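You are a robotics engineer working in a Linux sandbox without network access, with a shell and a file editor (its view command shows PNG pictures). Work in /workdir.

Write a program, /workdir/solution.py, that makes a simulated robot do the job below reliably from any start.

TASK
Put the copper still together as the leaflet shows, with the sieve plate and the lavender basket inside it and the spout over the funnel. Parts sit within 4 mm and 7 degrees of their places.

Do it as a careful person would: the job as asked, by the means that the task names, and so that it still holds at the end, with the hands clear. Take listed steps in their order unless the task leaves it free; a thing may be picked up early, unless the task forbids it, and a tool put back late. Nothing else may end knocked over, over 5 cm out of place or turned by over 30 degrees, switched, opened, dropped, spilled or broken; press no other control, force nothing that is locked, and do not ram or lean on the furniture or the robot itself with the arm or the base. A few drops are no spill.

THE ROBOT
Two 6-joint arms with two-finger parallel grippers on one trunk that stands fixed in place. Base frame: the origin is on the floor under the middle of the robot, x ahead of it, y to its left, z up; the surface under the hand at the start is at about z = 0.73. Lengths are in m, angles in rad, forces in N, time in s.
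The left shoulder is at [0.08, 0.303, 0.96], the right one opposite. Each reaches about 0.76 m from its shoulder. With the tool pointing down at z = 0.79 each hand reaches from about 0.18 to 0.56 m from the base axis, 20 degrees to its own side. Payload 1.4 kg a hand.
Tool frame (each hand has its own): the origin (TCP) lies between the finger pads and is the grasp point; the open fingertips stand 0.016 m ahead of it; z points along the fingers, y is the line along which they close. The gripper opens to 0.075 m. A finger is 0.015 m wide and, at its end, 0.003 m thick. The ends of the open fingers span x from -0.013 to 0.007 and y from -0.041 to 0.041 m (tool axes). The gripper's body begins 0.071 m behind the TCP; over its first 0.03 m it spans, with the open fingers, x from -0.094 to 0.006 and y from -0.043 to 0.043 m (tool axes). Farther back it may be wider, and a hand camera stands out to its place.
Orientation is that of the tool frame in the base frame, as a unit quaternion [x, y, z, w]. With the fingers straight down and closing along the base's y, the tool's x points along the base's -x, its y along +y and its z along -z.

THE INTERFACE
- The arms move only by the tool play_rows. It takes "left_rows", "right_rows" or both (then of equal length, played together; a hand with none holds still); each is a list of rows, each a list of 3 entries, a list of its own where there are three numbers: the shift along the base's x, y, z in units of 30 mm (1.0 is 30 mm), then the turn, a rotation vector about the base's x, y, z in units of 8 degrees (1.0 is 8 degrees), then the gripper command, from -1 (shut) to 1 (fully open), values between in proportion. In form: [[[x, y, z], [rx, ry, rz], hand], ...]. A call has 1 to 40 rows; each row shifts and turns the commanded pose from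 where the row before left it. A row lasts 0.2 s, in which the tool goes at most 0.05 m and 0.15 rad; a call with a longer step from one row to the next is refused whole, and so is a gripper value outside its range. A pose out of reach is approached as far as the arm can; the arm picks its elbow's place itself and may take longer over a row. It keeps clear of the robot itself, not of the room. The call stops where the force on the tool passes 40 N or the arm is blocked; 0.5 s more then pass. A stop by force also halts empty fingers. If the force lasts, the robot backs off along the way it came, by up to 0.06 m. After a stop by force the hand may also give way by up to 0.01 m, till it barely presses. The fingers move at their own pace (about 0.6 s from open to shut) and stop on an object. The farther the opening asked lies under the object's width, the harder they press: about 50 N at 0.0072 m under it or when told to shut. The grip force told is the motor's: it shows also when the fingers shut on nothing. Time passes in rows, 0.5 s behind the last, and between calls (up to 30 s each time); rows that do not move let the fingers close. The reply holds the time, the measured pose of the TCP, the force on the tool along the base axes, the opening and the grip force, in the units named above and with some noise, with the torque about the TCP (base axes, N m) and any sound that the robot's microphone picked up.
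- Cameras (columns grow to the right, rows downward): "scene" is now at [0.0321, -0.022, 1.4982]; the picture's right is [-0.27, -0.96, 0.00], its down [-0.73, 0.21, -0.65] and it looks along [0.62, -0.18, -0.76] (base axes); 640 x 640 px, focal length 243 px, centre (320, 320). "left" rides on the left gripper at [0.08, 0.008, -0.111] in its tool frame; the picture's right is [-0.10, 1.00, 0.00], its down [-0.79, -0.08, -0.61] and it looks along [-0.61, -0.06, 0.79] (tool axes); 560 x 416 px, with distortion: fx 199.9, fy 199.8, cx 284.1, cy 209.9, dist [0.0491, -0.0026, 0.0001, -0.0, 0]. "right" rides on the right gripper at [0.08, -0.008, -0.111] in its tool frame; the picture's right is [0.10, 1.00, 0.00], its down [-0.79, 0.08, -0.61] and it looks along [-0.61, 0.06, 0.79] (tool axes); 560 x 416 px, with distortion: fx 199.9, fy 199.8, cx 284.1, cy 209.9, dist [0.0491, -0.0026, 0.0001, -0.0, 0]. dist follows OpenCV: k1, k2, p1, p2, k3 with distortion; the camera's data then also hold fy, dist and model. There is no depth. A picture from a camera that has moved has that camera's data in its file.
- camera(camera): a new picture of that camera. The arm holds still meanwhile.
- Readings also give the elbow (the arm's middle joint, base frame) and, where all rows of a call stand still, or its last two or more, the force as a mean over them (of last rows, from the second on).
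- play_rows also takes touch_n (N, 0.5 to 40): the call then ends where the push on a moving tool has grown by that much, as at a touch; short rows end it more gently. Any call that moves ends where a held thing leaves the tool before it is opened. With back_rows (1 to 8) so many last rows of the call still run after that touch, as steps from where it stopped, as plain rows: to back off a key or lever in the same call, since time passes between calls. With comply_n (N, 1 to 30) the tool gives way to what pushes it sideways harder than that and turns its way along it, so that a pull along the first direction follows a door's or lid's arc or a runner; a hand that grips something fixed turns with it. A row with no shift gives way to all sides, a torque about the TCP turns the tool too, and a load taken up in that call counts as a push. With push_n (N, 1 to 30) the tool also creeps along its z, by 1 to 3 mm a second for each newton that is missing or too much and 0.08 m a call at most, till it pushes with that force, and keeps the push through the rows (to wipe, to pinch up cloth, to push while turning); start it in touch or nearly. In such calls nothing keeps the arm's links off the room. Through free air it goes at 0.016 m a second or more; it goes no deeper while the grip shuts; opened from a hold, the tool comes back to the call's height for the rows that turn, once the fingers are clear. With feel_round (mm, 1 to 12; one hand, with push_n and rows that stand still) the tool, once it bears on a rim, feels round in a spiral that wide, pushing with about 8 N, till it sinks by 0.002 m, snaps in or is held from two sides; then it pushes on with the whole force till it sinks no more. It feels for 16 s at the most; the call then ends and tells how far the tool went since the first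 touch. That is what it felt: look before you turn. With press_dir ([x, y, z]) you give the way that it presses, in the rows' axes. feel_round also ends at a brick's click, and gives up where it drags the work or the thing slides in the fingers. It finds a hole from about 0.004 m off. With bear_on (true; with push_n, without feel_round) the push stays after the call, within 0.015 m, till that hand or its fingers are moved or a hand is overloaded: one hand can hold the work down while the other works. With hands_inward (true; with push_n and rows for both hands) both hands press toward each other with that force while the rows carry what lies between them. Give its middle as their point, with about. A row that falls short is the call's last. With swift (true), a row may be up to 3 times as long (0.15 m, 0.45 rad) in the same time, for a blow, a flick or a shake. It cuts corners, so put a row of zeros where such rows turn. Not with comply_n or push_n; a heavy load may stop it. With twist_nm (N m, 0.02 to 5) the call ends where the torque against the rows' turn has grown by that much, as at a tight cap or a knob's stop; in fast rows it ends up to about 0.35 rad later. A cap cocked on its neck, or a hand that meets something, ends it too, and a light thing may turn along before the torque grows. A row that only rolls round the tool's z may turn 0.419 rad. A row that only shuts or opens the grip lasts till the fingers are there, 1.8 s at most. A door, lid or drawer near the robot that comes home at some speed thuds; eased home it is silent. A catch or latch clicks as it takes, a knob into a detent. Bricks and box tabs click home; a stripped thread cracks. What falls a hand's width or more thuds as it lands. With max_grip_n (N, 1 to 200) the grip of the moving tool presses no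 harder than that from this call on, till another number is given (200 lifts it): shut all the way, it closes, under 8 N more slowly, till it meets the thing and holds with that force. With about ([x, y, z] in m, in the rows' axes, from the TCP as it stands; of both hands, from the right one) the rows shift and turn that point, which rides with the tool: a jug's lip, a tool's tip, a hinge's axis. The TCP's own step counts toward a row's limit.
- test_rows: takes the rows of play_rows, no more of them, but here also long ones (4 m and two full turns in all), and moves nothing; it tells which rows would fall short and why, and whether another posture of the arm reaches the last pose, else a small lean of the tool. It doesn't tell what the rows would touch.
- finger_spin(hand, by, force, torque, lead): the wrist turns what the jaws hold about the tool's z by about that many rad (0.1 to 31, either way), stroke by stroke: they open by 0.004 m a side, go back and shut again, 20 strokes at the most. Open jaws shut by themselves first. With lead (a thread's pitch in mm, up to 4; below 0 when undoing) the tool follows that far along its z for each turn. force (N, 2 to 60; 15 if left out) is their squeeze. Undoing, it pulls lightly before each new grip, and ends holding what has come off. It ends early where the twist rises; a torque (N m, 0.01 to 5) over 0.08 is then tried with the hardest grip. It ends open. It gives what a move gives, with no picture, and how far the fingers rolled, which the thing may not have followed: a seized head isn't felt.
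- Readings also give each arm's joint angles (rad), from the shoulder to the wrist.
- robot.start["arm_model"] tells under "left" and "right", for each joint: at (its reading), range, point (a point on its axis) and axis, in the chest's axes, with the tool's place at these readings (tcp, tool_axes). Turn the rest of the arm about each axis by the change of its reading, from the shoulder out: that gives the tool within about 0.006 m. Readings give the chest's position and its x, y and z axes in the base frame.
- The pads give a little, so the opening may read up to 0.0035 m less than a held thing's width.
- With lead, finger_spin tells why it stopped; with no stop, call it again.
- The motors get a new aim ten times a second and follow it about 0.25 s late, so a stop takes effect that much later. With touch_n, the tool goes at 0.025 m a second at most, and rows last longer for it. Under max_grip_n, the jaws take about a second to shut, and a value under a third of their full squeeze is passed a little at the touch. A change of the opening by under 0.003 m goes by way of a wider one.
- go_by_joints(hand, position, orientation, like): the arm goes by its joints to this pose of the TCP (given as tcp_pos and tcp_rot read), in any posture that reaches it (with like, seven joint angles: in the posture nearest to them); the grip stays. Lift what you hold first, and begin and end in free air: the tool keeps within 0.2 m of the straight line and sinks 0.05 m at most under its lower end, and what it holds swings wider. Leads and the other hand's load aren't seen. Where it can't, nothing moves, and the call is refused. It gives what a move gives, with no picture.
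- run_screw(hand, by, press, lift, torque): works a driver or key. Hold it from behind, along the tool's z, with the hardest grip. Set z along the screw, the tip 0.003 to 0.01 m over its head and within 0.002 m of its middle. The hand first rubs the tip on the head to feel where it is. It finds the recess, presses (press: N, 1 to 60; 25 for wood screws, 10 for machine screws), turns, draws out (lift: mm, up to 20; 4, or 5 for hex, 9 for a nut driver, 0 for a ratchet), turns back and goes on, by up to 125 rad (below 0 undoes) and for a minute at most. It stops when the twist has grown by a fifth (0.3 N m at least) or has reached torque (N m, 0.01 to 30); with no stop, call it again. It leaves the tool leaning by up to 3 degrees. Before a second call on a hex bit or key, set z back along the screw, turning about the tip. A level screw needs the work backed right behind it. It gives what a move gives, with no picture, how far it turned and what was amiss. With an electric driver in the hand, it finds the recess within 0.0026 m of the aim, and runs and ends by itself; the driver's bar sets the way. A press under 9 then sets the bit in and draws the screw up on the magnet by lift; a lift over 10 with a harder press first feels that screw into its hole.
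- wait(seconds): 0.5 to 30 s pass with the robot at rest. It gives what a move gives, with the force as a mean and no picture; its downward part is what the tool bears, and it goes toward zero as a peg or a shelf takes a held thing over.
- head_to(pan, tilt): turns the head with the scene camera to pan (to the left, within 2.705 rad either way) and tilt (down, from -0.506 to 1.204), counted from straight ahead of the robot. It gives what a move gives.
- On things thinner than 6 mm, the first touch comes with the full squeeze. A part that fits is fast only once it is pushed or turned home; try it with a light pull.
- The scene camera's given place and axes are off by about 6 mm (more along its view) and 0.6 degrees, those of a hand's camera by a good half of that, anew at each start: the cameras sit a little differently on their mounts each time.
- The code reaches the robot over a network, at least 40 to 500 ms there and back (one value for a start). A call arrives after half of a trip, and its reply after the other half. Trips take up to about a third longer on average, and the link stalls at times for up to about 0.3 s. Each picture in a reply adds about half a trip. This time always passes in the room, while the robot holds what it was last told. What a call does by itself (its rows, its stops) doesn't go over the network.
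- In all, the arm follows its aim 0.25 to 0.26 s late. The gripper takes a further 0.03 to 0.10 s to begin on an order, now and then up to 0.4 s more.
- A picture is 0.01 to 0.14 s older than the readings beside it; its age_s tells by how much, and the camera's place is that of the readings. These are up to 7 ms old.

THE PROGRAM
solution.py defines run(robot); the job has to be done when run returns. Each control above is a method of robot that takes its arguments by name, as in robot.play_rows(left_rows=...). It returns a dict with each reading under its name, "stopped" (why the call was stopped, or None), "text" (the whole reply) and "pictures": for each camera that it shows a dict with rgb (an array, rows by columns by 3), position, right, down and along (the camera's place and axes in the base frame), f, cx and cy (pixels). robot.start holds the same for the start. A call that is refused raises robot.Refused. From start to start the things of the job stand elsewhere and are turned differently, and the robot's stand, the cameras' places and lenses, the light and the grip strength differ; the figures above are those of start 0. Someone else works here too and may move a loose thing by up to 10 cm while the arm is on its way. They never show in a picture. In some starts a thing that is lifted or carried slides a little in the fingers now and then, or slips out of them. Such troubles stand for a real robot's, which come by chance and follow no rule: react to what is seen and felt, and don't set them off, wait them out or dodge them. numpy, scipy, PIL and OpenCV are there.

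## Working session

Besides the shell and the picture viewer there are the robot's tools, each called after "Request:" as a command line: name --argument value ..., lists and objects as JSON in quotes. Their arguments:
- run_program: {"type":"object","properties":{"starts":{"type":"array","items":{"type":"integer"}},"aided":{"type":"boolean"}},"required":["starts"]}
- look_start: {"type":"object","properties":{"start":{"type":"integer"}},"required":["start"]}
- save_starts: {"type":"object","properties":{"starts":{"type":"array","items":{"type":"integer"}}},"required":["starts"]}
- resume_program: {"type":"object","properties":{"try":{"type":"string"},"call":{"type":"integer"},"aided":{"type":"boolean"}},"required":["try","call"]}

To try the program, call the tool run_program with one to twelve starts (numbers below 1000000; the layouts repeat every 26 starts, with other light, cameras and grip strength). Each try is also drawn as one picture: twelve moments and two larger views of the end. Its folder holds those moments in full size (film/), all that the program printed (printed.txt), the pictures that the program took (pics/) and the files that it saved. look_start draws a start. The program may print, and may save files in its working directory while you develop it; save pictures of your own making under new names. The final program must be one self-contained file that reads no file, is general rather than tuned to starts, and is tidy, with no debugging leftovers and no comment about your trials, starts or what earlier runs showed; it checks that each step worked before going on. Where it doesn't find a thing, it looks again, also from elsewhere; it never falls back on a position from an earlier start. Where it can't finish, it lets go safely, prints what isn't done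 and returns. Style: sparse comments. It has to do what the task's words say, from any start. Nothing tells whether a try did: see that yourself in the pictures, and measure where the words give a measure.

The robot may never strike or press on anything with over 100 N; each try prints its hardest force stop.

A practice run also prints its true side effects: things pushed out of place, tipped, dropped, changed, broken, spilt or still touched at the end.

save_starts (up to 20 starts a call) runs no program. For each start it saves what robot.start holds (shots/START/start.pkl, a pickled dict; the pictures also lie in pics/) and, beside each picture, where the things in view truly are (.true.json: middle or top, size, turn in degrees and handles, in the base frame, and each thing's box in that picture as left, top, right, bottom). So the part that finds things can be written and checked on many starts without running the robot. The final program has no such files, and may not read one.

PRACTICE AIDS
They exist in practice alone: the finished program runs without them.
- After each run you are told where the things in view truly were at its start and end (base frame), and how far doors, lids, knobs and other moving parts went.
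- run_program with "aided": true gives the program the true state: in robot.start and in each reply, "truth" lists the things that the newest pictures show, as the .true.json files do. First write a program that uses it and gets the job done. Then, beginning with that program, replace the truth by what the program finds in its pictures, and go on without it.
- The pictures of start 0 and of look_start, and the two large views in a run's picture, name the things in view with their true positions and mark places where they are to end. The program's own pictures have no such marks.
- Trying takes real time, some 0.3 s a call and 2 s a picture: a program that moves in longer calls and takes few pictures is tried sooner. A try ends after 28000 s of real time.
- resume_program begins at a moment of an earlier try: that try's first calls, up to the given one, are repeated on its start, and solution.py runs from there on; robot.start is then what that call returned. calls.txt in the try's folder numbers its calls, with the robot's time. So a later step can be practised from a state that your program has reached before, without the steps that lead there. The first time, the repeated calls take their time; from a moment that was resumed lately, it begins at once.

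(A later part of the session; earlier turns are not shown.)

```bash
cd /workdir; cat src/e_belief.py src/f_rig.py src/g_find.py
```

```text
# ---------------------------------------------------------------- estimation

def variances(*sigmas):
    return np.diag(np.concatenate([np.atleast_1d(s) for s in sigmas]) ** 2.0)


def loose(shift, turn):
    return variances([shift * MM] * 3, [turn * DEG] * 3)


def resting(shift, yaw, height=0.1, tilt=0.1):
    return variances(np.array([shift, shift, height]) * MM, np.array([tilt, tilt, yaw]) * DEG)


def both(R):
    return np.kron(np.eye(2), R[:3, :3])


ZEROS, PLAY, GIVE, STAND, LENS = slice(0, 6), slice(6, 12), slice(12, 17), slice(17, 23), slice(23, 29)
BACKLASH, SLACK = 2.1e-3, np.array([1.8, 0.8, 1.2, 1.5, 1.2, 1.2]) * 1e-3
COMPLIANCE = np.array([0.011, 0.009, 0.052, 0.12, 0.08])
ARM_PRIOR = variances(np.array([1, 1.3, 1.5, 2.5, 2.5, 2.5]) * DEG, SLACK, [0.004, 0.005, 0.015, 0.04, 0.05],
                      [5 * MM] * 3, np.array([0.7, 1, 0.01]) * DEG, np.array([2.5, 2.5, 4]) * MM, [0.5 * DEG] * 3)
HEAD_PRIOR = variances(np.array([6, 6, 12]) * MM, [0.8 * DEG] * 3)


def model_error(shape, T, view):
    """How wrong a fit may be however many edges it has. Apparent size tells little about distance."""
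    centre = apply(T, shape.centre)
    sight = centre - view.pose[:3, 3]
    cov = variances([0.08 * MM + 4e-4 * norm(sight)] * 3, [0.15 * MM / shape.radius] * 3)
    cov[:3, :3] += np.outer(sight, sight) * (0.7 * MM / shape.girth) ** 2
    return lever(centre) @ cov @ lever(centre).T


class Belief:
    """One Kalman filter over the arms' errors (joint zeros, play, sag, camera mount) and the poses of all things."""

    def __init__(self):
        self.error = {'left': np.zeros(29), 'right': np.zeros(29), 'scene': np.zeros(6)}
        self.q = {hand: np.zeros(6) for hand in HANDS}
        self.lag = {hand: 0.0 for hand in HANDS}
        self.pose, self.holder, self.slot, self.start, self.cov = {}, {}, {}, {}, np.zeros((0, 0))
        self.last_seen = {}
        self.forget_certainty()

    def forget_certainty(self):
        """Makes room for going through the same pictures again, without drifting from the nominal robot."""
        priors = {'left': ARM_PRIOR, 'right': ARM_PRIOR, 'scene': HEAD_PRIOR}
        if self.start:
            self.correct(-sum(self.cov[:, self.slot[name]] @ (self.start[name] / np.diag(priors[name])) for name in priors))
        for name, prior in priors.items():
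            self.reset(name, prior)
            self.error[name][PLAY] = 0
            self.start[name] = self.error[name].copy()

    def reset(self, name, cov):
        if name not in self.slot:
            self.slot[name] = slice(len(self.cov), len(self.cov) + len(cov))
            self.cov = np.pad(self.cov, (0, len(cov)))
        s = self.slot[name]
        self.cov[s], self.cov[:, s] = 0, 0
        self.cov[s, s] = cov

    def put(self, name, T, cov):
        self.pose[name] = T
        self.holder.pop(name, None)
        self.reset(name, cov)

    def drop(self, name):
        self.last_seen[name] = self.world(name)
        del self.pose[name]
        self.holder.pop(name, None)

    def loosen(self, name, cov):
        self.cov[self.slot[name], self.slot[name]] += cov

    def advance(self, hand, q):
        """Takes a new joint reading. The first joint lags by its backlash; other play is forgotten with distance."""
        keep = np.exp(-norm(q - self.q[hand]) / 0.3)
        s = np.arange(PLAY.start, PLAY.stop) + self.slot[hand].start
        self.lag[hand] = np.clip(self.lag[hand] + self.q[hand][0] - q[0], -BACKLASH, BACKLASH)
        self.q[hand] = q
        self.error[hand][PLAY] *= keep
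        self.cov[s] *= keep
        self.cov[:, s] *= keep
        self.cov[s, s] += (1 - keep ** 2) * SLACK ** 2

    def bend(self, hand, q):
        e = self.error[hand]
        return e[ZEROS] + e[PLAY] + sag(hand, q) @ (COMPLIANCE + e[GIVE]) + self.lag[hand] * np.eye(6)[0]

    def joints(self, hand):
        return self.q[hand] + self.bend(hand, self.q[hand])

    def reading_for(self, hand, joints):
        return joints - self.bend(hand, joints - self.bend(hand, joints))

    def stand(self, hand):
        """Where the arm is really mounted, as a motion of its nominal place."""
        return nudged(frame(root(hand)), self.error[hand][STAND]) @ frame(-root(hand))

    def tool(self, hand):
        return self.stand(hand) @ forward(hand, self.joints(hand))

    def lens(self, name):
        e = self.error[name][-6:]
        return frame(e[:3], rot(e[3:]))

    def world(self, name):
        return self.tool(self.holder[name]) @ self.pose[name] if name in self.holder else self.pose[name]

    def camera(self, view):
        return (self.tool(view.name) @ MOUNT[view.name] if view.name in HANDS else view.told) @ self.lens(view.name)

    def tool_jacobian(self, hand):
        points, axes, _ = chain(hand, self.joints(hand))
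        stand = self.stand(hand)
        points, axes = apply(stand, points), axes @ stand[:3, :3].T
        S = np.vstack([cross(points, axes).T, axes.T])
        A = np.zeros((6, len(self.cov)))
        A[:, self.slot[hand]] = np.hstack([S, S, S @ sag(hand, self.q[hand]), lever(points[0]), np.zeros((6, 6))])
        return A

    def camera_jacobian(self, view):
        A = self.tool_jacobian(view.name) if view.name in HANDS else np.zeros((6, len(self.cov)))
        stop = self.slot[view.name].stop
        A[:, stop - 6:stop] = lever(view.pose[:3, 3]) @ both(view.pose)
        return A

    def jacobian(self, name):
        """How the state twists a thing, or a hand, about the world's origin."""
        if name in HANDS:
            return self.tool_jacobian(name)
        hand = self.holder.get(name)
        A = self.tool_jacobian(hand) if hand else np.zeros((6, len(self.cov)))
        A[:, self.slot[name]] = lever(self.world(name)[:3, 3]) @ (both(self.tool(hand)) if hand else np.eye(6))
        return A

    def hand_over(self, name, hand):
        """From now on the thing rides with this hand, or rests in the world if there is none."""
        T, A = self.world(name), self.jacobian(name)
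        A = lever(-T[:3, 3]) @ (A - self.tool_jacobian(hand) if hand else A)
        self.holder.pop(name, None)
        if hand:
            self.holder[name] = hand
            T, A = inv(self.tool(hand)) @ T, both(self.tool(hand)).T @ A
        F = np.eye(len(self.cov))
        F[self.slot[name]] = A
        self.pose[name], self.cov = T, F @ self.cov @ F.T

    def correct(self, step):
        for name, s in self.slot.items():
            if name in self.error:
                self.error[name] += step[s]
            elif name in self.pose:
                self.pose[name] = nudged(self.pose[name], step[s])

    def measure(self, A, miss, noise):
        gain = np.linalg.solve(A @ self.cov @ A.T + noise, A @ self.cov).T
        self.cov = self.cov - gain @ A @ self.cov
        self.cov = (self.cov + self.cov.T) / 2
        self.correct(gain @ miss)

    def expect(self, name, T, noise, parent=None):
        """A thing should be at this pose, which is as uncertain as its parent's."""
        now, A = self.world(name), self.jacobian(name) - (self.jacobian(parent) if parent else 0)
        self.measure(lever(-now[:3, 3]) @ A, difference(T, now), noise)

    def centre_in_grip(self, name, point):
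        """This point of a held thing lies midway between the pads."""
        T, A = self.pose[name], np.zeros((1, len(self.cov)))
        A[0, self.slot[name]] = np.r_[Y, cross(T[:3, :3] @ point, Y)]
        self.loosen(name, np.outer(A[0, self.slot[name]], A[0, self.slot[name]]) * (2 * MM) ** 2)
        self.measure(A, -apply(T, point)[1:2], variances(0.25 * MM))

    def observe(self, view, layout):
        """Fits all things to the edges of a picture. `layout` lists name, shape and pose of what may be in it."""
        identity, total, seen = np.eye(len(self.cov)), np.zeros(len(self.cov)), {}
        for lap in range(4):
            view.pose, view.blockers = self.camera(view), layout(view)
            camera, groups = self.camera_jacobian(view), []
            for name, shape, T in view.blockers:
                owner = name.split(':')[0]
                if name.endswith(':') or not view.may_show(shape, T):
                    continue
                outline = Outline(view, shape, T, name)
                if len(outline) >= 8:
                    A = self.jacobian(owner) - camera
                    doubt = np.sqrt(dot(outline.jacobian @ (A @ self.cov @ A.T), outline.jacobian))
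                    doubt = np.minimum(doubt, (20, 2, 1, 1)[lap])
                    outline.search(min(int(3 + 2.5 * doubt.max()), 36))
                    groups.append((name, outline, A, doubt, model_error(shape, T, view)))
            if not groups:
                return {}
            step = np.zeros(len(self.cov))
            if lap == 0 and np.median(np.concatenate([g[3] for g in groups])) > 2.5:
                step, ease = self.best_guess(groups, camera), (0.3, 0.2, 0.15, 0.1)
            else:
                ease = (1, 0.7, 0.5, 0.35, 0.2, 0.1, 0, 0, 0)
            for share in ease:
                H, b = np.zeros_like(identity), np.zeros(len(identity))
                for name, outline, A, doubt, floor in groups:
                    J, blur = outline.jacobian, np.hypot(0.6, share * doubt)
                    moved = J @ (A @ step)
                    sure, miss = outline.match(moved, blur)
                    weighted = J.T * sure / blur ** 2
                    damp = np.linalg.inv(np.eye(6) + weighted @ J @ floor)
                    H += A.T @ (damp @ weighted @ J) @ A
                    b += A.T @ (damp @ weighted @ (miss + moved + J @ (A @ total)))
                posterior = np.linalg.solve(identity + self.cov @ H, self.cov)
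                step = posterior @ b - total
            self.correct(step)
            total += step
            moves = {g[0]: g[1].jacobian @ (g[2] @ step) for g in groups}
            seen = {g[0]: (g[1].support(moves[g[0]]), g[1].weight.sum()) for g in groups}
            if max(np.percentile(abs(m), 80) for m in moves.values()) < 1.2 and ease[-1] == 0:
                break
        self.cov = (posterior + posterior.T) / 2
        view.pose, view.blockers = self.camera(view), layout(view)
        return seen

    def best_guess(self, groups, camera):
        """Searches the camera poses that the belief allows for the one whose edges fit best."""
        spread_ = camera @ self.cov @ camera.T
        gain = self.cov @ camera.T @ np.linalg.inv(spread_)
        every = max(sum(len(g[1]) for g in groups) // 400, 1)
        J = np.vstack([g[1].jacobian @ (g[2] @ gain) for g in groups])[::every]
        found = np.vstack([g[1].found for g in groups])[::every]
        trust = np.vstack([g[1].trust * g[1].weight[:, None] for g in groups])[::every]
        rng, factor = np.random.default_rng(0), np.linalg.cholesky(spread_)
        offsets = np.arange(-60, 61)
        guesses = rng.normal(size=(3000, 6))
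        for blur, jitter in ((4, 0.35), (3, 0.2), (2, 0.1), (1.5, 0.05), (1.2, 0)):
            table = (trust[..., None] * np.exp(-0.5 * ((found[..., None] - offsets) / blur) ** 2)).max(1)
            moved = np.clip(np.rint(guesses @ (J @ factor).T).astype(int) + 60, 0, 120)
            score = table[np.arange(len(J)), moved].sum(1) - 0.5 * dot(guesses, guesses)
            best = guesses[np.argsort(-score)[:30]]
            guesses = np.repeat(best, 40, 0) + jitter * rng.normal(size=(1200, 6))
        return gain @ factor @ best[0]


# ---------------------------------------------------------------- the robot

def from_quaternion(q):
    return rot(2 * np.arctan2(norm(q[:3]), q[3]) * unit(np.array(q[:3], float)))


class Rig:
    """The robot's controls. All moves are relative to the last reading, which also updates the belief."""

    def __init__(self, robot, belief):
        self.robot, self.belief, self.reading = robot, belief, {}
        self.opening, self.offsets = {hand: OPEN for hand in HANDS}, {hand: [] for hand in HANDS}
        self.take(robot.start)

    def take(self, reply):
        self.reading.update(reply)
        for hand in HANDS:
            offset = np.median(self.offsets[hand] or [np.zeros(6)], axis=0)
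            self.belief.advance(hand, inverse(hand, nudged(self.read_pose(hand), offset))[0])
        return reply.get('stopped')

    def read_pose(self, hand):
        return frame(self.reading[hand + '_tcp_pos'], from_quaternion(self.reading[hand + '_tcp_rot']))

    def width(self, hand):
        return self.reading[hand + '_grip_width']

    def push(self, hand):
        return self.reading.get(hand + '_mean force', self.reading[hand + '_contact_force'])[2]

    def pose(self, hand):
        return forward(hand, self.belief.q[hand])

    def play(self, hand, poses, still=2, **options):
        """Leads the hand through poses, one a row. Returns why it was stopped, if it was."""
        poses = [self.pose(hand), *poses]
        steps = [difference(b, a) for a, b in zip(poses, poses[1:])] + [np.zeros(6)] * still
        grip = float(np.clip(2 * self.opening[hand] / OPEN - 1, -1, 1))
        rows = [[(s[:3] / 0.03).tolist(), (s[3:] / (8 * DEG)).tolist(), grip] for s in steps]
        for first in range(0, len(rows), 40):
            stopped = self.take(self.robot.play_rows(**{hand + '_rows': rows[first:first + 40]}, **options))
            if stopped:
                return stopped
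        return None

    def follow(self, hand, route, pace=0.035, **options):
        """Moves along straight lines in joint space through these readings, easing in and out."""
        route = np.array([self.belief.q[hand], *route])
        leg, t = spread(abs(np.diff(route, axis=0)).max(1) + 1e-9, 0.004)
        poses = forward(hand, np.vstack([route[:1], route[leg] + np.diff(route, axis=0)[leg] * t[:, None], route[-1:]]))
        turn = norm(np.diff(poses[:, :3, :3], axis=0), axis=(1, 2)) / np.sqrt(2)
        run = np.r_[0, np.cumsum(np.maximum(norm(np.diff(poses[:, :3, 3], axis=0), axis=1) / pace, turn / (3.3 * pace)))]
        speeds = np.minimum(np.arange(int(run[-1]) + 4) + 1, 3)
        marks = np.cumsum(np.minimum(speeds, speeds[::-1]))
        return self.play(hand, poses[np.searchsorted(run, marks / marks[-1] * run[-1]).clip(0, len(run) - 1)], **options)

    def set_opening(self, hand, width, **options):
        self.opening[hand] = width
        return self.play(hand, [], **options)

    def photo(self, camera):
        """A hand camera's place is the finer reading of its tool, and shows the offset of the other one."""
        view = View(camera, self.robot.camera(camera=camera)['pictures'][camera])
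        if camera in HANDS:
            tool = view.told @ inv(MOUNT[camera])
            self.offsets[camera].append(difference(tool, self.read_pose(camera)))
            self.belief.advance(camera, inverse(camera, tool)[0])
        view.q, view.width = dict(self.belief.q), {hand: self.width(hand) for hand in HANDS}
        return view


# ---------------------------------------------------------------- finding things

SUPPORTS = ('table', 'base', 'boiler board', 'cooler board')
TELLTALES = ({WALNUT}, {COPPER}, {PURPLE, BLUE, BRASS}, {BLACK, PINE, WHITE})


def grid(centre, half, step, levels):
    xs, ys = (c + np.arange(-round(h / step), round(h / step) + 1) * step for c, h in zip(centre, half))
    return np.stack(np.meshgrid(xs, ys, levels, indexing='ij'), -1)


class Clues:
    """What a view offers to a search: edges by direction, colours, and the pixels that nothing explains yet."""

    def __init__(self, view):
        self.view, self.bins = view, view.tint_bins(cv2.blur(view.rgb, (2, 2)) if view.name in HANDS else view.rgb)
        gx, gy = gradients(view)
        xx, xy, yy = dot(gx, gx), dot(gx, gy), dot(gy, gy)
        across = [np.sqrt(np.maximum(c * c * xx + 2 * c * s * xy + s * s * yy, 0)).astype(np.float32)
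                  for c, s in turns(2, np.arange(8) * np.pi / 8)[:, :2, 0]]
        strength = (np.maximum(across[d] - 1.5 * across[d - 4], 0) for d in range(8))
        self.edges = np.array([cv2.dilate((255 * e / (e + 10)).astype(np.uint8), np.ones((3, 3))) for e in strength])
        self.busy = np.clip(np.sqrt(xx + yy) / 15 - 0.3, 0, 1)
        self.green = cv2.blur(LIKENESS[GREEN][self.bins], (5, 5)) > 0.7
        self.free = None

    def explain(self, layout):
        view = self.view
        view.blockers, free = layout, 1 - cv2.dilate(self.green.astype(np.uint8), np.ones((5, 5)))
        for name, shape, T in layout:
            if name in SUPPORTS:
                for p in Outline(view, shape, T, name, 2).pixels:
                    cv2.circle(free, p.round().astype(int), 2, 0, -1)
            if view.may_show(shape, T):
                for hull in shape.hulls[name in SUPPORTS:]:
                    corners = cv2.convexHull(view.project(apply(T, hull))[0].round().astype(np.int32))
                    cv2.fillConvexPoly(free, corners, 0)
                    cv2.polylines(free, [corners], True, 0, 2)
        self.free = free

    def interest(self, shape, points):
        """How much unexplained detail in the shape's colours lies where these points show, and whether they show."""
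        colours = next(list(c & shape.colours) for c in TELLTALES if c & shape.colours)
        detail = 1 if WALNUT in colours else self.busy + 0.15 * (1 - LIKENESS[[GREY, PINE]].max(0)[self.bins])
        image = (LIKENESS[colours].max(0) ** 3)[self.bins] * self.free * detail
        blur = min(shape.radius / 4, 0.01) * self.view.f[0] / (self.view.pose[2, 3] - TABLE + 0.05)
        image, room = (cv2.GaussianBlur(a.astype(np.float32), (0, 0), blur) for a in (image, self.free))
        pixels, inside = self.view.project(points)
        x, y = np.moveaxis(pixels.astype(int) * inside[..., None], -1, 0)
        return np.sqrt(image[y, x] / (room[y, x] + 0.05)), inside * room[y, x]

    def scan(self, shape, T, shifts):
        """The evidence for the shape at each small shift from a pose."""
        outline = Outline(self.view, shape, T, spacing=3, alone=True)
        centre, (width, height) = apply(T, shape.centre), self.view.size
        moves = np.rint(self.view.project(centre + shifts)[0] - self.view.project(centre)[0]).astype(int) @ (1, width)
        on, near, far = ((np.rint(outline.pixels + s * outline.normal).astype(int) @ (1, width) + moves[:, None])
                         .clip(0, width * height - 1) for s in (0, -2, 2))
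        direction = np.rint(np.arctan2(*outline.normal.T[::-1]) * 8 / np.pi).astype(int) % 8
        fits = self.edges.reshape(8, -1)[direction, on] / np.float32(255)
        for at, colour in ((near, outline.rows[:, 12]), (far, outline.rows[:, 13])):
            fits *= 0.15 + 0.85 * LIKENESS[colour.astype(int), self.bins.ravel()[at]]
        return ((fits - 0.2) * self.free.ravel()[on]) @ outline.weight


def fit(shape, T, prior, views):
    """Refines a pose on the edges of several views. Returns it with its support and the number of edges behind that."""
    total, firm = np.zeros(6), np.linalg.inv(prior)
    for reach, blurs in ((6, (3, 2, 1.5)), (3, (1.5, 1, 0.8)), (2, (0.8, 0.7))):
        outlines = [o.search(reach) for o in (Outline(view, shape, T) for view in views) if len(o)]
        slopes, step = [o.jacobian @ lever(apply(T, shape.centre)) for o in outlines], np.zeros(6)
        for blur in blurs:
            H, b = firm.copy(), -firm @ (total + step)
            for outline, J in zip(outlines, slopes):
                sure, miss = outline.match(J @ step, blur)
                H, b = H + 0.5 * (J.T * sure) @ J / blur ** 2, b + 0.5 * (J.T * sure) @ miss / blur ** 2
            step += np.linalg.solve(H, b)
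        T, total = nudged(T @ frame(shape.centre), step) @ frame(-shape.centre), total + step
    weight = sum(o.weight.sum() for o in outlines)
    return T, sum(o.match(J @ step, 0.8)[0].sum() for o, J in zip(outlines, slopes)) / (weight + 10), weight


def seeds(shape, clues, places, count, tried=()):
    """The most promising of these places (x, y, level, 3) for the middle of a shape."""
    values, shares = zip(*(c.interest(shape, places) for c in clues))
    score = (np.sum(np.multiply(values, shares), 0) / (np.sum(shares, 0) + 0.7)).max(2)
    score = cv2.GaussianBlur(score, (0, 0), 70 * shape.radius, borderType=cv2.BORDER_CONSTANT)
    found = []
    while len(found) < count and score.max() > 0:
        best = places[np.unravel_index(score.argmax(), score.shape)][0, :2]
        score[norm(places[:, :, 0, :2] - best, axis=-1) < 0.015 + min(shape.radius / 3, 0.02)] = 0
        if all(norm(best - spot) > 0.008 for spot in tried):
            found.append(best)
    return found


def ground_map(clues, places, worth, unexplained=True):
    """The mean worth of the colours that the views show at these places."""
    total, weight = 0, 0.05
    for clue in clues:
        pixels, inside = clue.view.project(places)
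        x, y = np.moveaxis(pixels.astype(int) * inside[..., None], -1, 0)
        share = inside * (clue.free[y, x] | (clue.green[y, x] & (not unexplained))) * 0.3 / norm(places - clue.view.pose[:3, 3], axis=-1)
        total, weight = total + share * worth[clue.bins[y, x]], weight + share
    return total / weight


def best_patch(values, places, half):
    """Middle and rotation of the rectangle that covers the most value on a grid."""
    step, options = norm(places[1, 0] - places[0, 0]), []
    cells = grid((0, 0), [norm(half)] * 2, step, [0])[:, :, 0]
    for R in spins(45, np.pi):
        kernel = (abs(cells @ R)[..., :2] < half).all(-1)
        score = cv2.filter2D(values, -1, kernel / kernel.sum(), borderType=cv2.BORDER_CONSTANT)
        options.append((score.max(), places.reshape(-1, 3)[score.argmax(), :2], R))
    return max(options, key=lambda o: o[0])[1:]


def best_views(clues, point, count):
    def merit(clue):
        pixel, inside = clue.view.project(point)
        x, y = np.clip(pixel.astype(int), 8, clue.view.size - 8)
        return inside * (0.02 + clue.free[y - 8:y + 8, x - 8:x + 8].mean()) / norm(point - clue.view.pose[:3, 3])
    return [c for c in sorted(clues, key=merit, reverse=True)[:count] if merit(c) > 0]


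def candidates(shape, clues, spots, rotations, floors, prior, keep, looks=5):
    """Fitted poses near these spots, as (support, edges, pose), best first."""
    reach, step = (0.012 + shape.radius / 5, 0.002) if shape.radius < 0.1 else (0.024, 0.004)
    rough, corners = [], np.vstack(shape.hulls)
    for spot in spots:
        shifts = grid((0, 0), (reach, reach), step, floors(spot)).reshape(-1, 3)
        views = best_views(clues, np.r_[spot, TABLE + shape.centre[2]], 3 if shape.radius < 0.1 else 4)
        for R in rotations if views else ():
            T = frame(np.r_[spot - (R @ shape.centre)[:2], TABLE - (corners @ R[2]).min()], R)
            score = sum(c.scan(shape, T, shifts) for c in views)
            rough.append((score.max(), shifted(T, shifts[score.argmax()])))
    rough.sort(key=lambda r: -r[0])
    tried, fitted = [], []
    for score, T in rough:
        if len(tried) < keep and not any(norm(difference(T, U) * (1, 1, 1, 0.02, 0.02, 0.02)) < 0.007 for U in tried):
            tried.append(T)
            T, support, weight = fit(shape, T, prior, [c.view for c in best_views(clues, apply(T, shape.centre), looks)])
            fitted.append((support, weight, T))
    return sorted(fitted, key=lambda f: -f[0])
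```

```bash
cd /workdir; cat src/h_world.py
```

```text
# ---------------------------------------------------------------- the world as believed

BOARDS = ('boiler board', 'cooler board')
SURE = 0.42  # share of a thing's edges that a picture must confirm


def spins(count, period=2 * np.pi):
    return turns(2, np.arange(count) * period / count)


FLOORS = {'boiler board': (0.012, 0.008), 'cooler board': (0.016, 0.004), 'base': (0.016,)}
SLOTS = {'pillar': (-0.07, -0.105, 0.004), 'swan': (0, 0.112, 0.007)}  # their holders on the cooler board
RECESSES = [(-0.052, 0.092, 0.03), (0.052, 0.092, 0.02), (0.052, -0.005, 0.02)]
HIDDEN_BY = {'burner': 'stove', 'sieve': 'column', 'basket': 'helmet'}
WOBBLY = ('funnel', 'thermometer')
TOWER = ('stove', 'boiler', 'column', 'helmet')
TUB = Shape(PARTS['bucket'].shape.pieces[0])


@functools.cache
def attitudes(name, upright):
    """The rotations in which a part is looked for: standing, or else leaning and lying."""
    if upright:
        return spins(24) if name == 'swan' else spins(6, np.pi / 2) if name == 'pillar' else spins(1)
    if name == 'swan':
        return [R @ turns(0, side * np.pi / 2) for side in (1, -1) for R in spins(24)]
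    return [R @ turns(1, tilt * DEG) for tilt in [20, 40] + rest_tilts(name)
            for R in spins(max(int(20 * np.sin(tilt * DEG)), 1))]


def rest_tilts(name):
    """The tilts other than upright at which a part can lie on a level surface, in degrees."""
    shape, angles = TUB if name == 'bucket' else SHAPES[name], np.arange(0, 181, 2)
    heights = ((shape.cloud.mean(0) - np.vstack(shape.hulls)) @ turns(1, angles * DEG)[:, 2].T).max(0)
    return [a for k, a in enumerate(angles) if a > 50 and heights[k] <= heights[k - 6:k + 7].min()]


def straightened(shape, T):
    return frame(apply(T, shape.centre), turns(2, yaw_of(T))) @ frame(-shape.centre)


def spun(name, target, like):
    """The target pose, turned as the part's symmetry allows to come nearest to another pose."""
    ways, spin = PARTS[name].ways, yaw_of(inv(target) @ like)
    return target @ flat(0, 0, 0, spin - (wrap(spin, 2 * np.pi / ways) if ways else 0))


def bearers(name):
    return [PARTS[name].parent] + ['coil'] * (name == 'swan')


def drawn(name):
    """A part's place on the base by the drawing."""
    return drawn(PARTS[name].parent) + PARTS[name].seat if name in PARTS else np.zeros(3)


class World:
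    def __init__(self):
        self.belief, self.cloth, self.seated, self.misses, self.log = Belief(), np.zeros((0, 3)), set(), [], {}

    def arm(self, hand):
        return Arm(hand, self.belief.stand(hand))

    def layout(self, view):
        """Name, shape and pose of all that a view may show. A name that ends in a colon only hides things."""
        belief = self.belief
        return [(name, SHAPES[name], belief.world(name)) for name in belief.pose] + self.robot_layout(view)

    def robot_layout(self, view):
        layout = [('platform:', PLATFORM, np.eye(4))]
        for hand in HANDS:
            T, own = self.belief.tool(hand), view.name == hand
            layout += [(f'{hand}:{side}' if own else ':', shape, T @ frame(Y * side * view.width[hand] / 2))
                       for side, shape in FINGERS.items()] + [(':', PALM, T)]
            if not own:
                arm = Tube(limbs(hand, self.belief.joints(hand)) / MM, LIMB_RADIUS / MM, ANY)
                layout += [(':', CAMERAS[hand], T), (':', Shape(arm, step=0.06), np.eye(4))]
        return layout

    def observe(self, view):
        view.seen = self.belief.observe(view, self.layout)
        view.fixed = [entry for entry in view.blockers if ':' in entry[0] or entry[0] in self.belief.holder]

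    def find_lean(self, name, view):
        """A top-heavy part may have tipped to any side in its seat."""
        belief, shape = self.belief, SHAPES[name]
        view.pose, view.blockers = belief.camera(view), [entry for entry in self.layout(view) if entry[0] != name]
        T = belief.pose[name]
        A = lever(T[:3, 3] - apply(T, shape.centre))
        starts = [T] + [nudged(T, np.r_[0, 0, 0, 7 * DEG * R[0]]) for R in spins(8)]
        fits = [fit(shape, U, A @ resting(1, 1, 0.5, 2) @ A.T, [view]) for U in starts]
        belief.pose[name] = max(fits, key=lambda f: f[1] - 0.2 * norm(difference(f[0], T)))[0]

    def review(self, views):
        """Goes through the pictures again, now that more is known of what they show."""
        belief, now = self.belief, dict(self.belief.q)
        belief.forget_certainty()
        for name, T in belief.pose.items():
            belief.reset(name, self.doubt(name, T))
        for view in views:
            for hand in HANDS:
                belief.advance(hand, view.q[hand])
            self.observe(view)
        for hand in HANDS:
            belief.advance(hand, now[hand])

    @staticmethod
    def doubt(name, T):
        if name not in PARTS:
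            return resting(15, 3)
        return resting(3, 10, 2) if tilt_of(T) < 1e-3 else loose(3, 8)

    def explain(self, clues, without=()):
        things = [(n, SHAPES[n], T) for n, T in self.belief.pose.items() if n not in (*without, *self.belief.holder)]
        for clue in clues:
            clue.explain(things + clue.view.fixed)

    def places(self, step, heights):
        return grid(self.belief.pose['table'][:2, 3] - (0.07, 0), (0.28, 0.53), step, TABLE + np.array(heights))

    def find_fixture(self, name, clues):
        shape = SHAPES[name]
        self.explain(clues, [name])
        if name == 'table':
            spots, rotations = grid((0.55, -0.15), (0.2, 0.3), 0.05, [0]).reshape(-1, 3)[:, :2], spins(1)
        elif name == 'leaflet':
            spots = grid(self.belief.pose['table'][:2, 3] + (0.2, -0.1), (0.1, 0.3), 0.05, [0]).reshape(-1, 3)[:, :2]
            rotations = turns(2, np.arange(-120, -59, 6) * DEG)
        else:
            spots, rotations = seeds(shape, clues, self.places(0.005, [0.014]), 5), spins(60)
        return candidates(shape, clues, spots, rotations, lambda spot: [0], resting(10, 4), 5)

    def place_fixture(self, name, clues):
        found = self.find_fixture(name, clues)
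        if found and found[0][0] > (SURE if name != 'table' else 0.2):
            self.belief.put(name, flat(*found[0][2][:2, 3], TABLE, yaw_of(found[0][2])), resting(15, 3))

    def follow_base(self):
        """The base was found in a new place: what is seated on it has gone along."""
        belief = self.belief
        if 'base' in belief.last_seen:
            move = belief.pose['base'] @ inv(belief.last_seen.pop('base'))
            for name in self.seated & self.resting_parts().keys():
                belief.put(name, move @ belief.pose[name], loose(3, 1))

    def find_boards(self, clues):
        self.explain(clues, BOARDS)
        places = self.places(0.005, [0.014])[:, :, 0]
        wood = ground_map(clues, places, LIKENESS[PINE] - LIKENESS[GREY])
        left = places[..., 1] > self.belief.pose['table'][1, 3]
        for name, side in zip(BOARDS, (left, ~left)):
            spot, R = best_patch(wood * side, places, (0.1, 0.145))
            rotations = [R @ turns(2, (half + a) * DEG) for half in (0, 180) for a in (-3, 0, 3)]
            found = candidates(SHAPES[name], clues, [spot], rotations, lambda spot: [0], resting(10, 4), 4, 8)
            if found and found[0][0] > SURE:
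                ways = [flat(*found[0][2][:2, 3], TABLE, yaw_of(found[0][2]) + half) for half in (0, np.pi)]
                self.belief.put(name, max(ways, key=lambda T: self.holders_filled(T, clues)), resting(15, 3))

    @staticmethod
    def holders_filled(board, clues):
        """The evidence for parts in the holders of a board at this pose, which tells its ends apart."""
        spots = {name: board @ frame(slot) for name, slot in SLOTS.items()}
        return sum(fit(SHAPES[name], T, resting(4, 3, 2), [c.view for c in best_views(clues, T[:3, 3] + 0.04 * Z, 5)])[1]
                   for name, T in spots.items())

    def homes(self, name):
        """The holder and the seat in which a part may be."""
        pose = self.belief.pose
        slot = [apply(pose['cooler board'], np.array(SLOTS[name]))] if name in SLOTS and 'cooler board' in pose else []
        return slot + ([self.goal(name)[:3, 3]] if self.ready_for(name) else [])

    def floors(self, name, spot):
        """The heights above the table at which a part may stand near a spot."""
        heights, inside = [home[2] - TABLE for home in self.homes(name) if norm(home[:2] - spot) < 0.03], False
        for board in FLOORS.keys() & self.belief.pose.keys():
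            beyond = (abs(apply(inv(self.belief.pose[board]), np.r_[spot, 0])) - SHAPES[board].cloud.max(0))[:2].max()
            heights += FLOORS[board] * int(beyond < 0.025)
            inside |= beyond < -0.025
        return sorted(set(heights + [0] * (not inside)))

    def collides(self, name, T):
        if self.ready_for(name) and norm(self.goal(name)[:3, 3] - T[:3, 3]) < 0.02:
            return False
        points, pose = apply(T, SHAPES[name].cloud[::7]), self.belief.pose
        if any(SHAPES[n].pieces[0].distance(apply(inv(pose[n]) @ T, SHAPES[name].centre)) < 2 * MM for n in FLOORS if n in pose):
            return True
        return any(norm(apply(U, SHAPES[n].centre) - points.mean(0)) < 0.1
                   and (SHAPES[n].distance(apply(inv(U), points)) < -2 * MM).mean() > 0.05
                   for n, U in self.resting_parts().items() if n != name)

    def polish(self, name, T, clues):
        """Fits a part once more, finds the bucket's spout, and sets it straight if it seems to stand."""
        shape = SHAPES[name]
        clues = best_views(clues, apply(T, shape.centre), 6)
        if name == 'bucket':
            options = [T @ frame(R=R) for R in spins(60)]
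            T = max(options, key=lambda U: sum(c.scan(shape, U, np.zeros((1, 3)))[0] for c in clues))
        views = [c.view for c in clues]
        T, support, _ = fit(shape, T, loose(3, 10), views)
        if tilt_of(T) < 20 * DEG:
            U, standing, _ = fit(shape, straightened(shape, T), resting(3, 10, 3), views)
            if standing > support - 0.04 or tilt_of(T) < 4 * DEG:
                return straightened(shape, U), standing
        return T, support

    def find_parts(self, names, clues, least=0.0):
        """Accepts the clearest finds first, so that their pixels no longer mislead the search for the rest."""
        belief, tried, pool = self.belief, {(name, upright): [] for name in names for upright in (True, False)}, []
        for upright, count, bar in ((True, 2, 0.56), (True, 2, 0.56), (True, 3, 0.53), (False, 2, 0.5), (True, 6, 0.47),
                                    (False, 3, 0.44), (False, 3, 0.38)):
            missing = [name for name in names if name not in belief.pose and bar > least]
            if missing:
                self.explain(clues)
            for name in missing:
                shape, before = TUB if name == 'bucket' else SHAPES[name], tried[name, upright]
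                spots = [] if before else [home[:2] for home in self.homes(name)]
                if not (spots and upright and name in SLOTS):
                    heights = shape.centre[2] + np.array([0, 0.014] if upright else [-0.01, 0.004])
                    spots += seeds(shape, clues, self.places(0.005, heights), count, before)
                before += spots
                found = candidates(shape, clues, spots, attitudes(name, upright), functools.partial(self.floors, name),
                                   loose(3, 6 if upright else 12), count + 1)
                pool += [(support, self.distrust(name, T), name, T) for support, _, T in found if support > 0.3]
            for support, distrust, name, T in sorted(pool, key=lambda entry: entry[1] - entry[0]):
                if support - distrust > bar - 0.08 and name in missing and name not in belief.pose and not self.collides(name, T):
                    T, better = self.polish(name, T, clues)
                    if max(support, better) - distrust > bar:
                        belief.put(name, T, self.doubt(name, T))
                        self.log[name] = (support, better, bar)

    def distrust(self, name, T):
        """Grows each time that a closer look did not show the part at this place."""
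        return 0.05 * sum(n == name and norm(apply(T, SHAPES[n].centre) - place) < 0.015 for n, place in self.misses)

    def find_cloth(self, clues):
        """Models green cloth as a mound over its footprint."""
        self.explain(clues)
        places = self.places(0.003, [0.01])[:, :, 0]
        green = ground_map(clues, places, LIKENESS[GREEN] ** 2, False) > 0.5
        depth = cv2.distanceTransform(cv2.morphologyEx(green.astype(np.uint8), cv2.MORPH_OPEN, np.ones((5, 5))), cv2.DIST_L2, 3)
        self.cloth = (places + Z * np.minimum(0.003 * 1.6 * depth, 0.11)[..., None])[depth > 0]

    def terrain(self, without=(), floor=TABLE):
        belief = self.belief
        points = [apply(T, SHAPES[name].cloud) for name, T in belief.pose.items()
                  if name not in (*without, 'table', *belief.holder)]
        y = belief.pose['table'][1, 3] if 'table' in belief.pose else -0.03
        slabs = [(rectangle(-0.03, 0, 0.11, 0.09), 2), (rectangle(0.35, y - 0.62, 0.55, 0.05), 2), (rectangle(0.45, y + 0.7, 0.45, 0.05), 0.95)]
        return Terrain(np.vstack(points + [self.cloth]), [(np.array(outline), top) for outline, top in slabs], floor)

    def free_spots(self, name, terrain, count=14):
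        """Level spots with room for a part, well spread, away from the base and the table's edge."""
        belief, reach = self.belief, SHAPES[name].radius
        spots = grid(belief.pose['table'][:2, 3], (0.31, 0.49), 0.01, [0]).reshape(-1, 3)
        ring = np.vstack([spins(16)[:, 0] * r for r in np.linspace(0, 0.8 * reach + 0.006, 6)])
        heights = terrain.layers[0, terrain.cells(spots[:, None] + ring)]
        spots[:, 2] = heights[:, 0]
        good = (np.ptp(heights, axis=1) < MM) & (spots[:, 2] < TABLE + 0.02)
        good &= SHAPES['base'].distance(apply(inv(belief.pose['base']), spots)) > reach + 0.02
        for x, y, r in RECESSES * ('boiler board' in belief.pose):
            for side in (1, -1):
                good &= norm(spots - apply(belief.pose['boiler board'], side * np.array([x, y, 0])), axis=1) > r + reach
        spots = spots[good & (np.min([norm(spots - root(hand), axis=1) for hand in HANDS], 0) < 0.58)]
        merit = terrain.room(spots + 0.035 * Z + (TABLE + 0.016 - spots[:, 2:]) * Z) - 0.05 * norm(spots[:, :2] - (0.38, -0.05), axis=1)
        chosen = []
        while len(chosen) < count and len(spots):
            chosen.append(spots[merit.argmax()])
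            far = norm(spots - chosen[-1], axis=1) > 0.06
            spots, merit = spots[far], merit[far]
        return chosen

    def swivels(self, terrain):
        """Poses of the swan neck with its inlet on the holder's post and its outlet in the hole or on level ground."""
        slot, inlet = self.belief.pose['cooler board'] @ frame(SLOTS['swan']), frame((-0.06, 0, 0.065))
        poses, cloud = [slot], SHAPES['swan'].cloud
        for R in spins(12)[1:]:
            pivot = slot @ inlet @ frame(R=R)
            ground = terrain.layers[0, terrain.cells(apply(pivot, 0.12 * X + 0.016 * spins(8)[:, 0]))]
            T = pivot @ frame(R=turns(1, (slot[2, 3] - ground.max()) / 0.12)) @ inv(inlet)
            clear = terrain.room(apply(T, cloud[(cloud[:, 0] > -0.04) & (cloud[:, 2] > 9 * MM)])).min() > 6 * MM
            on_table = norm(apply(T, 0.06 * X) - self.belief.pose['table'][:3, 3], np.inf) < 0.5 and apply(T, 0.06 * X)[0] > self.belief.pose['table'][0, 3] - 0.32
            poses += [T] * int(np.ptp(ground) < MM and ground.max() < TABLE + 0.02 and clear and on_table)
        return poses

    def stopovers(self, name, T, terrain, shunned=None):
        """Batches of ways to put a part down for a while, as its poses at release and at rest, the plainest first."""
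        def away(point):
            return shunned is None or norm((point - shunned)[:2]) > 0.14

        def way(release, rest, R, spot):
            pose = standing(name, R @ release, spot)
            return pose, pose if rest is release else standing(name, R @ rest, spot)

        if name == 'swan' and 'cooler board' in self.belief.pose:
            yield [(pose, pose) for pose in self.swivels(terrain) if away(pose[:3, 3])]
        spots = [spot for spot in self.free_spots(name, terrain) if away(spot)]
        for group in relay_attitudes(name, T):
            for some in [spots[:5], spots[5:]] if sum(yaws for _, _, yaws in group) > 8 else [spots]:
                yield [way(release, rest, R, spot) for release, rest, yaws in group for spot in some for R in spins(yaws)]

    def plan(self, name, wanted, shunned=None, whim=0, without=()):
        """The next carry of a part: with room to spare if that goes well enough, else a tight one."""
        T, terrain, plans = self.belief.pose[name], self.terrain([name, *without]), []
        for spare in (ROOMY, TIGHT):
            plan = plan_transfer(name, T, self.goal(name) if wanted else None, [self.arm(hand) for hand in HANDS],
                                 terrain, self.stopovers(name, T, terrain, shunned), spare, whim)
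            plans += [plan._replace(cost=plan.cost + 4 * (spare == TIGHT))] if plan else []
            if plan and plan.cost < 30:
                break
            T = T @ flat(0, 0, 0, 0 if PARTS[name].ways else np.pi / AROUND)
        return min(plans, key=lambda plan: plan.cost, default=None)

    def crowder(self, name):
        """The nearest loose part without which this one could be taken."""
        parts = self.resting_parts()
        distances = {n: norm((T - parts[name])[:2, 3]) for n, T in parts.items() if n != name and n not in self.seated}
        return next((n for n in sorted(distances, key=distances.get)[:3] if self.plan(name, True, without=[n])), None)

    def resting_parts(self):
        return {name: T for name, T in self.belief.pose.items() if name in PARTS and name not in self.belief.holder}

    def ready_for(self, name):
        return 'base' in self.belief.pose and all(self.in_place(n) for n in bearers(name) if n != 'base')

    def seat(self, name):
        """Where a part belongs on the parts under it."""
        pose, part = self.belief.pose, PARTS[name]
        yaw, parent = yaw_of(pose['base']), pose[part.parent]
        if name == 'swan':
            inlet, outlet = apply(parent, 0.056 * Z), apply(pose['coil'], 0.078 * Z)
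            return flat(*(inlet + outlet)[:2] / 2, parent[2, 3] + part.seat[2], np.arctan2(*(outlet - inlet)[1::-1]))
        if name == 'bucket':
            yaw += wrap(yaw_of(parent) - yaw, np.pi / 2) / 2
        return flat(*apply(parent, part.seat), yaw)

    def astray(self, name, T):
        return (T[:3, 3] - apply(self.belief.pose['base'], drawn(name))) * (1, 1, 0)

    def goal(self, name):
        """A part's seat, whose play is used to get back towards the drawing."""
        seat = self.seat(name)
        astray = self.astray(name, seat) * (name in (*TOWER, 'sieve', 'basket', 'funnel'))
        return shifted(seat, -unit(astray) * min(0.7 * norm(astray), 0.9 * MM))

    def misfit(self, name):
        """The twist from a part's seat to where it is, about its middle."""
        T, centre = self.belief.world(name), frame(SHAPES[name].centre)
        return difference(T @ centre, spun(name, self.seat(name), T) @ centre)

    def fault(self, name):
        """How far a part is from its seat and from the drawing, as a share of what is allowed."""
        off, astray = self.misfit(name), self.astray(name, self.belief.world(name))
        return max(norm(off[:3]) / (3.5 * MM), norm(off[3:]) / (6 * DEG), norm(astray) / MM / (3.2 if name in TOWER else 4.5))

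    def in_place(self, name):
        return name in self.seated and name in self.resting_parts() and self.ready_for(name) and self.fault(name) < 1.6

    def inside(self, name):
        """Whether a part seems to be down in its seat, rather than beside it or on its rim."""
        off = self.misfit(name)
        return norm(off[:2]) < 5 * MM and abs(off[2]) < 2.8 * MM and norm(off[3:]) < (12 if name in WOBBLY else 5) * DEG

    def settle(self, name, limit=1.0):
        """A part that is seen to stand about straight stands exactly so, in its seat or on a known floor."""
        T = self.belief.pose[name]
        self.seated.discard(name)
        if self.ready_for(name) and self.inside(name):
            noise = resting(0.7, 99, 0.4, 5) if name in WOBBLY else resting(2, 99, 0.4, 0.7)
            self.belief.expect(name, spun(name, self.seat(name), T), noise, PARTS[name].parent)
            if self.fault(name) < limit:
                self.seated.add(name)
        elif tilt_of(T) < 2.5 * DEG:
            holders = [home[2] for home in self.homes(name) if norm(home - T[:3, 3]) < 0.008]
            z = min(holders or TABLE + np.array(self.floors(name, T[:2, 3])), key=lambda z: abs(z - T[2, 3]))
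            if holders or abs(z - T[2, 3]) < 2.5 * MM:
                self.belief.expect(name, flat(*T[:2, 3], z, yaw_of(T)), resting(99, 99, 0.3, 0.3))

    def covered(self, name):
        """Whether a seated part bears or hides a later one, which then vouches for it."""
        return name in self.seated and any(self.in_place(n) for n in PARTS if name in bearers(n) or HIDDEN_BY.get(name) == n)

    def blocker(self, name):
        """The highest of the later parts that stand over this part or over its seat."""
        parts, order = self.resting_parts(), list(PARTS)
        own = [apply(T, SHAPES[name].cloud[::5]) for T in (self.belief.world(name), self.goal(name))]
        zone = Terrain(np.vstack(own) * (1, 1, -1), floor=-9)
        clouds = {n: apply(T, SHAPES[n].cloud[::5]) for n, T in parts.items() if order.index(n) > order.index(name)}
        over = [n for n, cloud in clouds.items() if (cloud[:, 2] > -zone.layers[1, zone.cells(cloud)]).any()]
        return max(over, key=lambda n: clouds[n][:, 2].max(), default=None)
```

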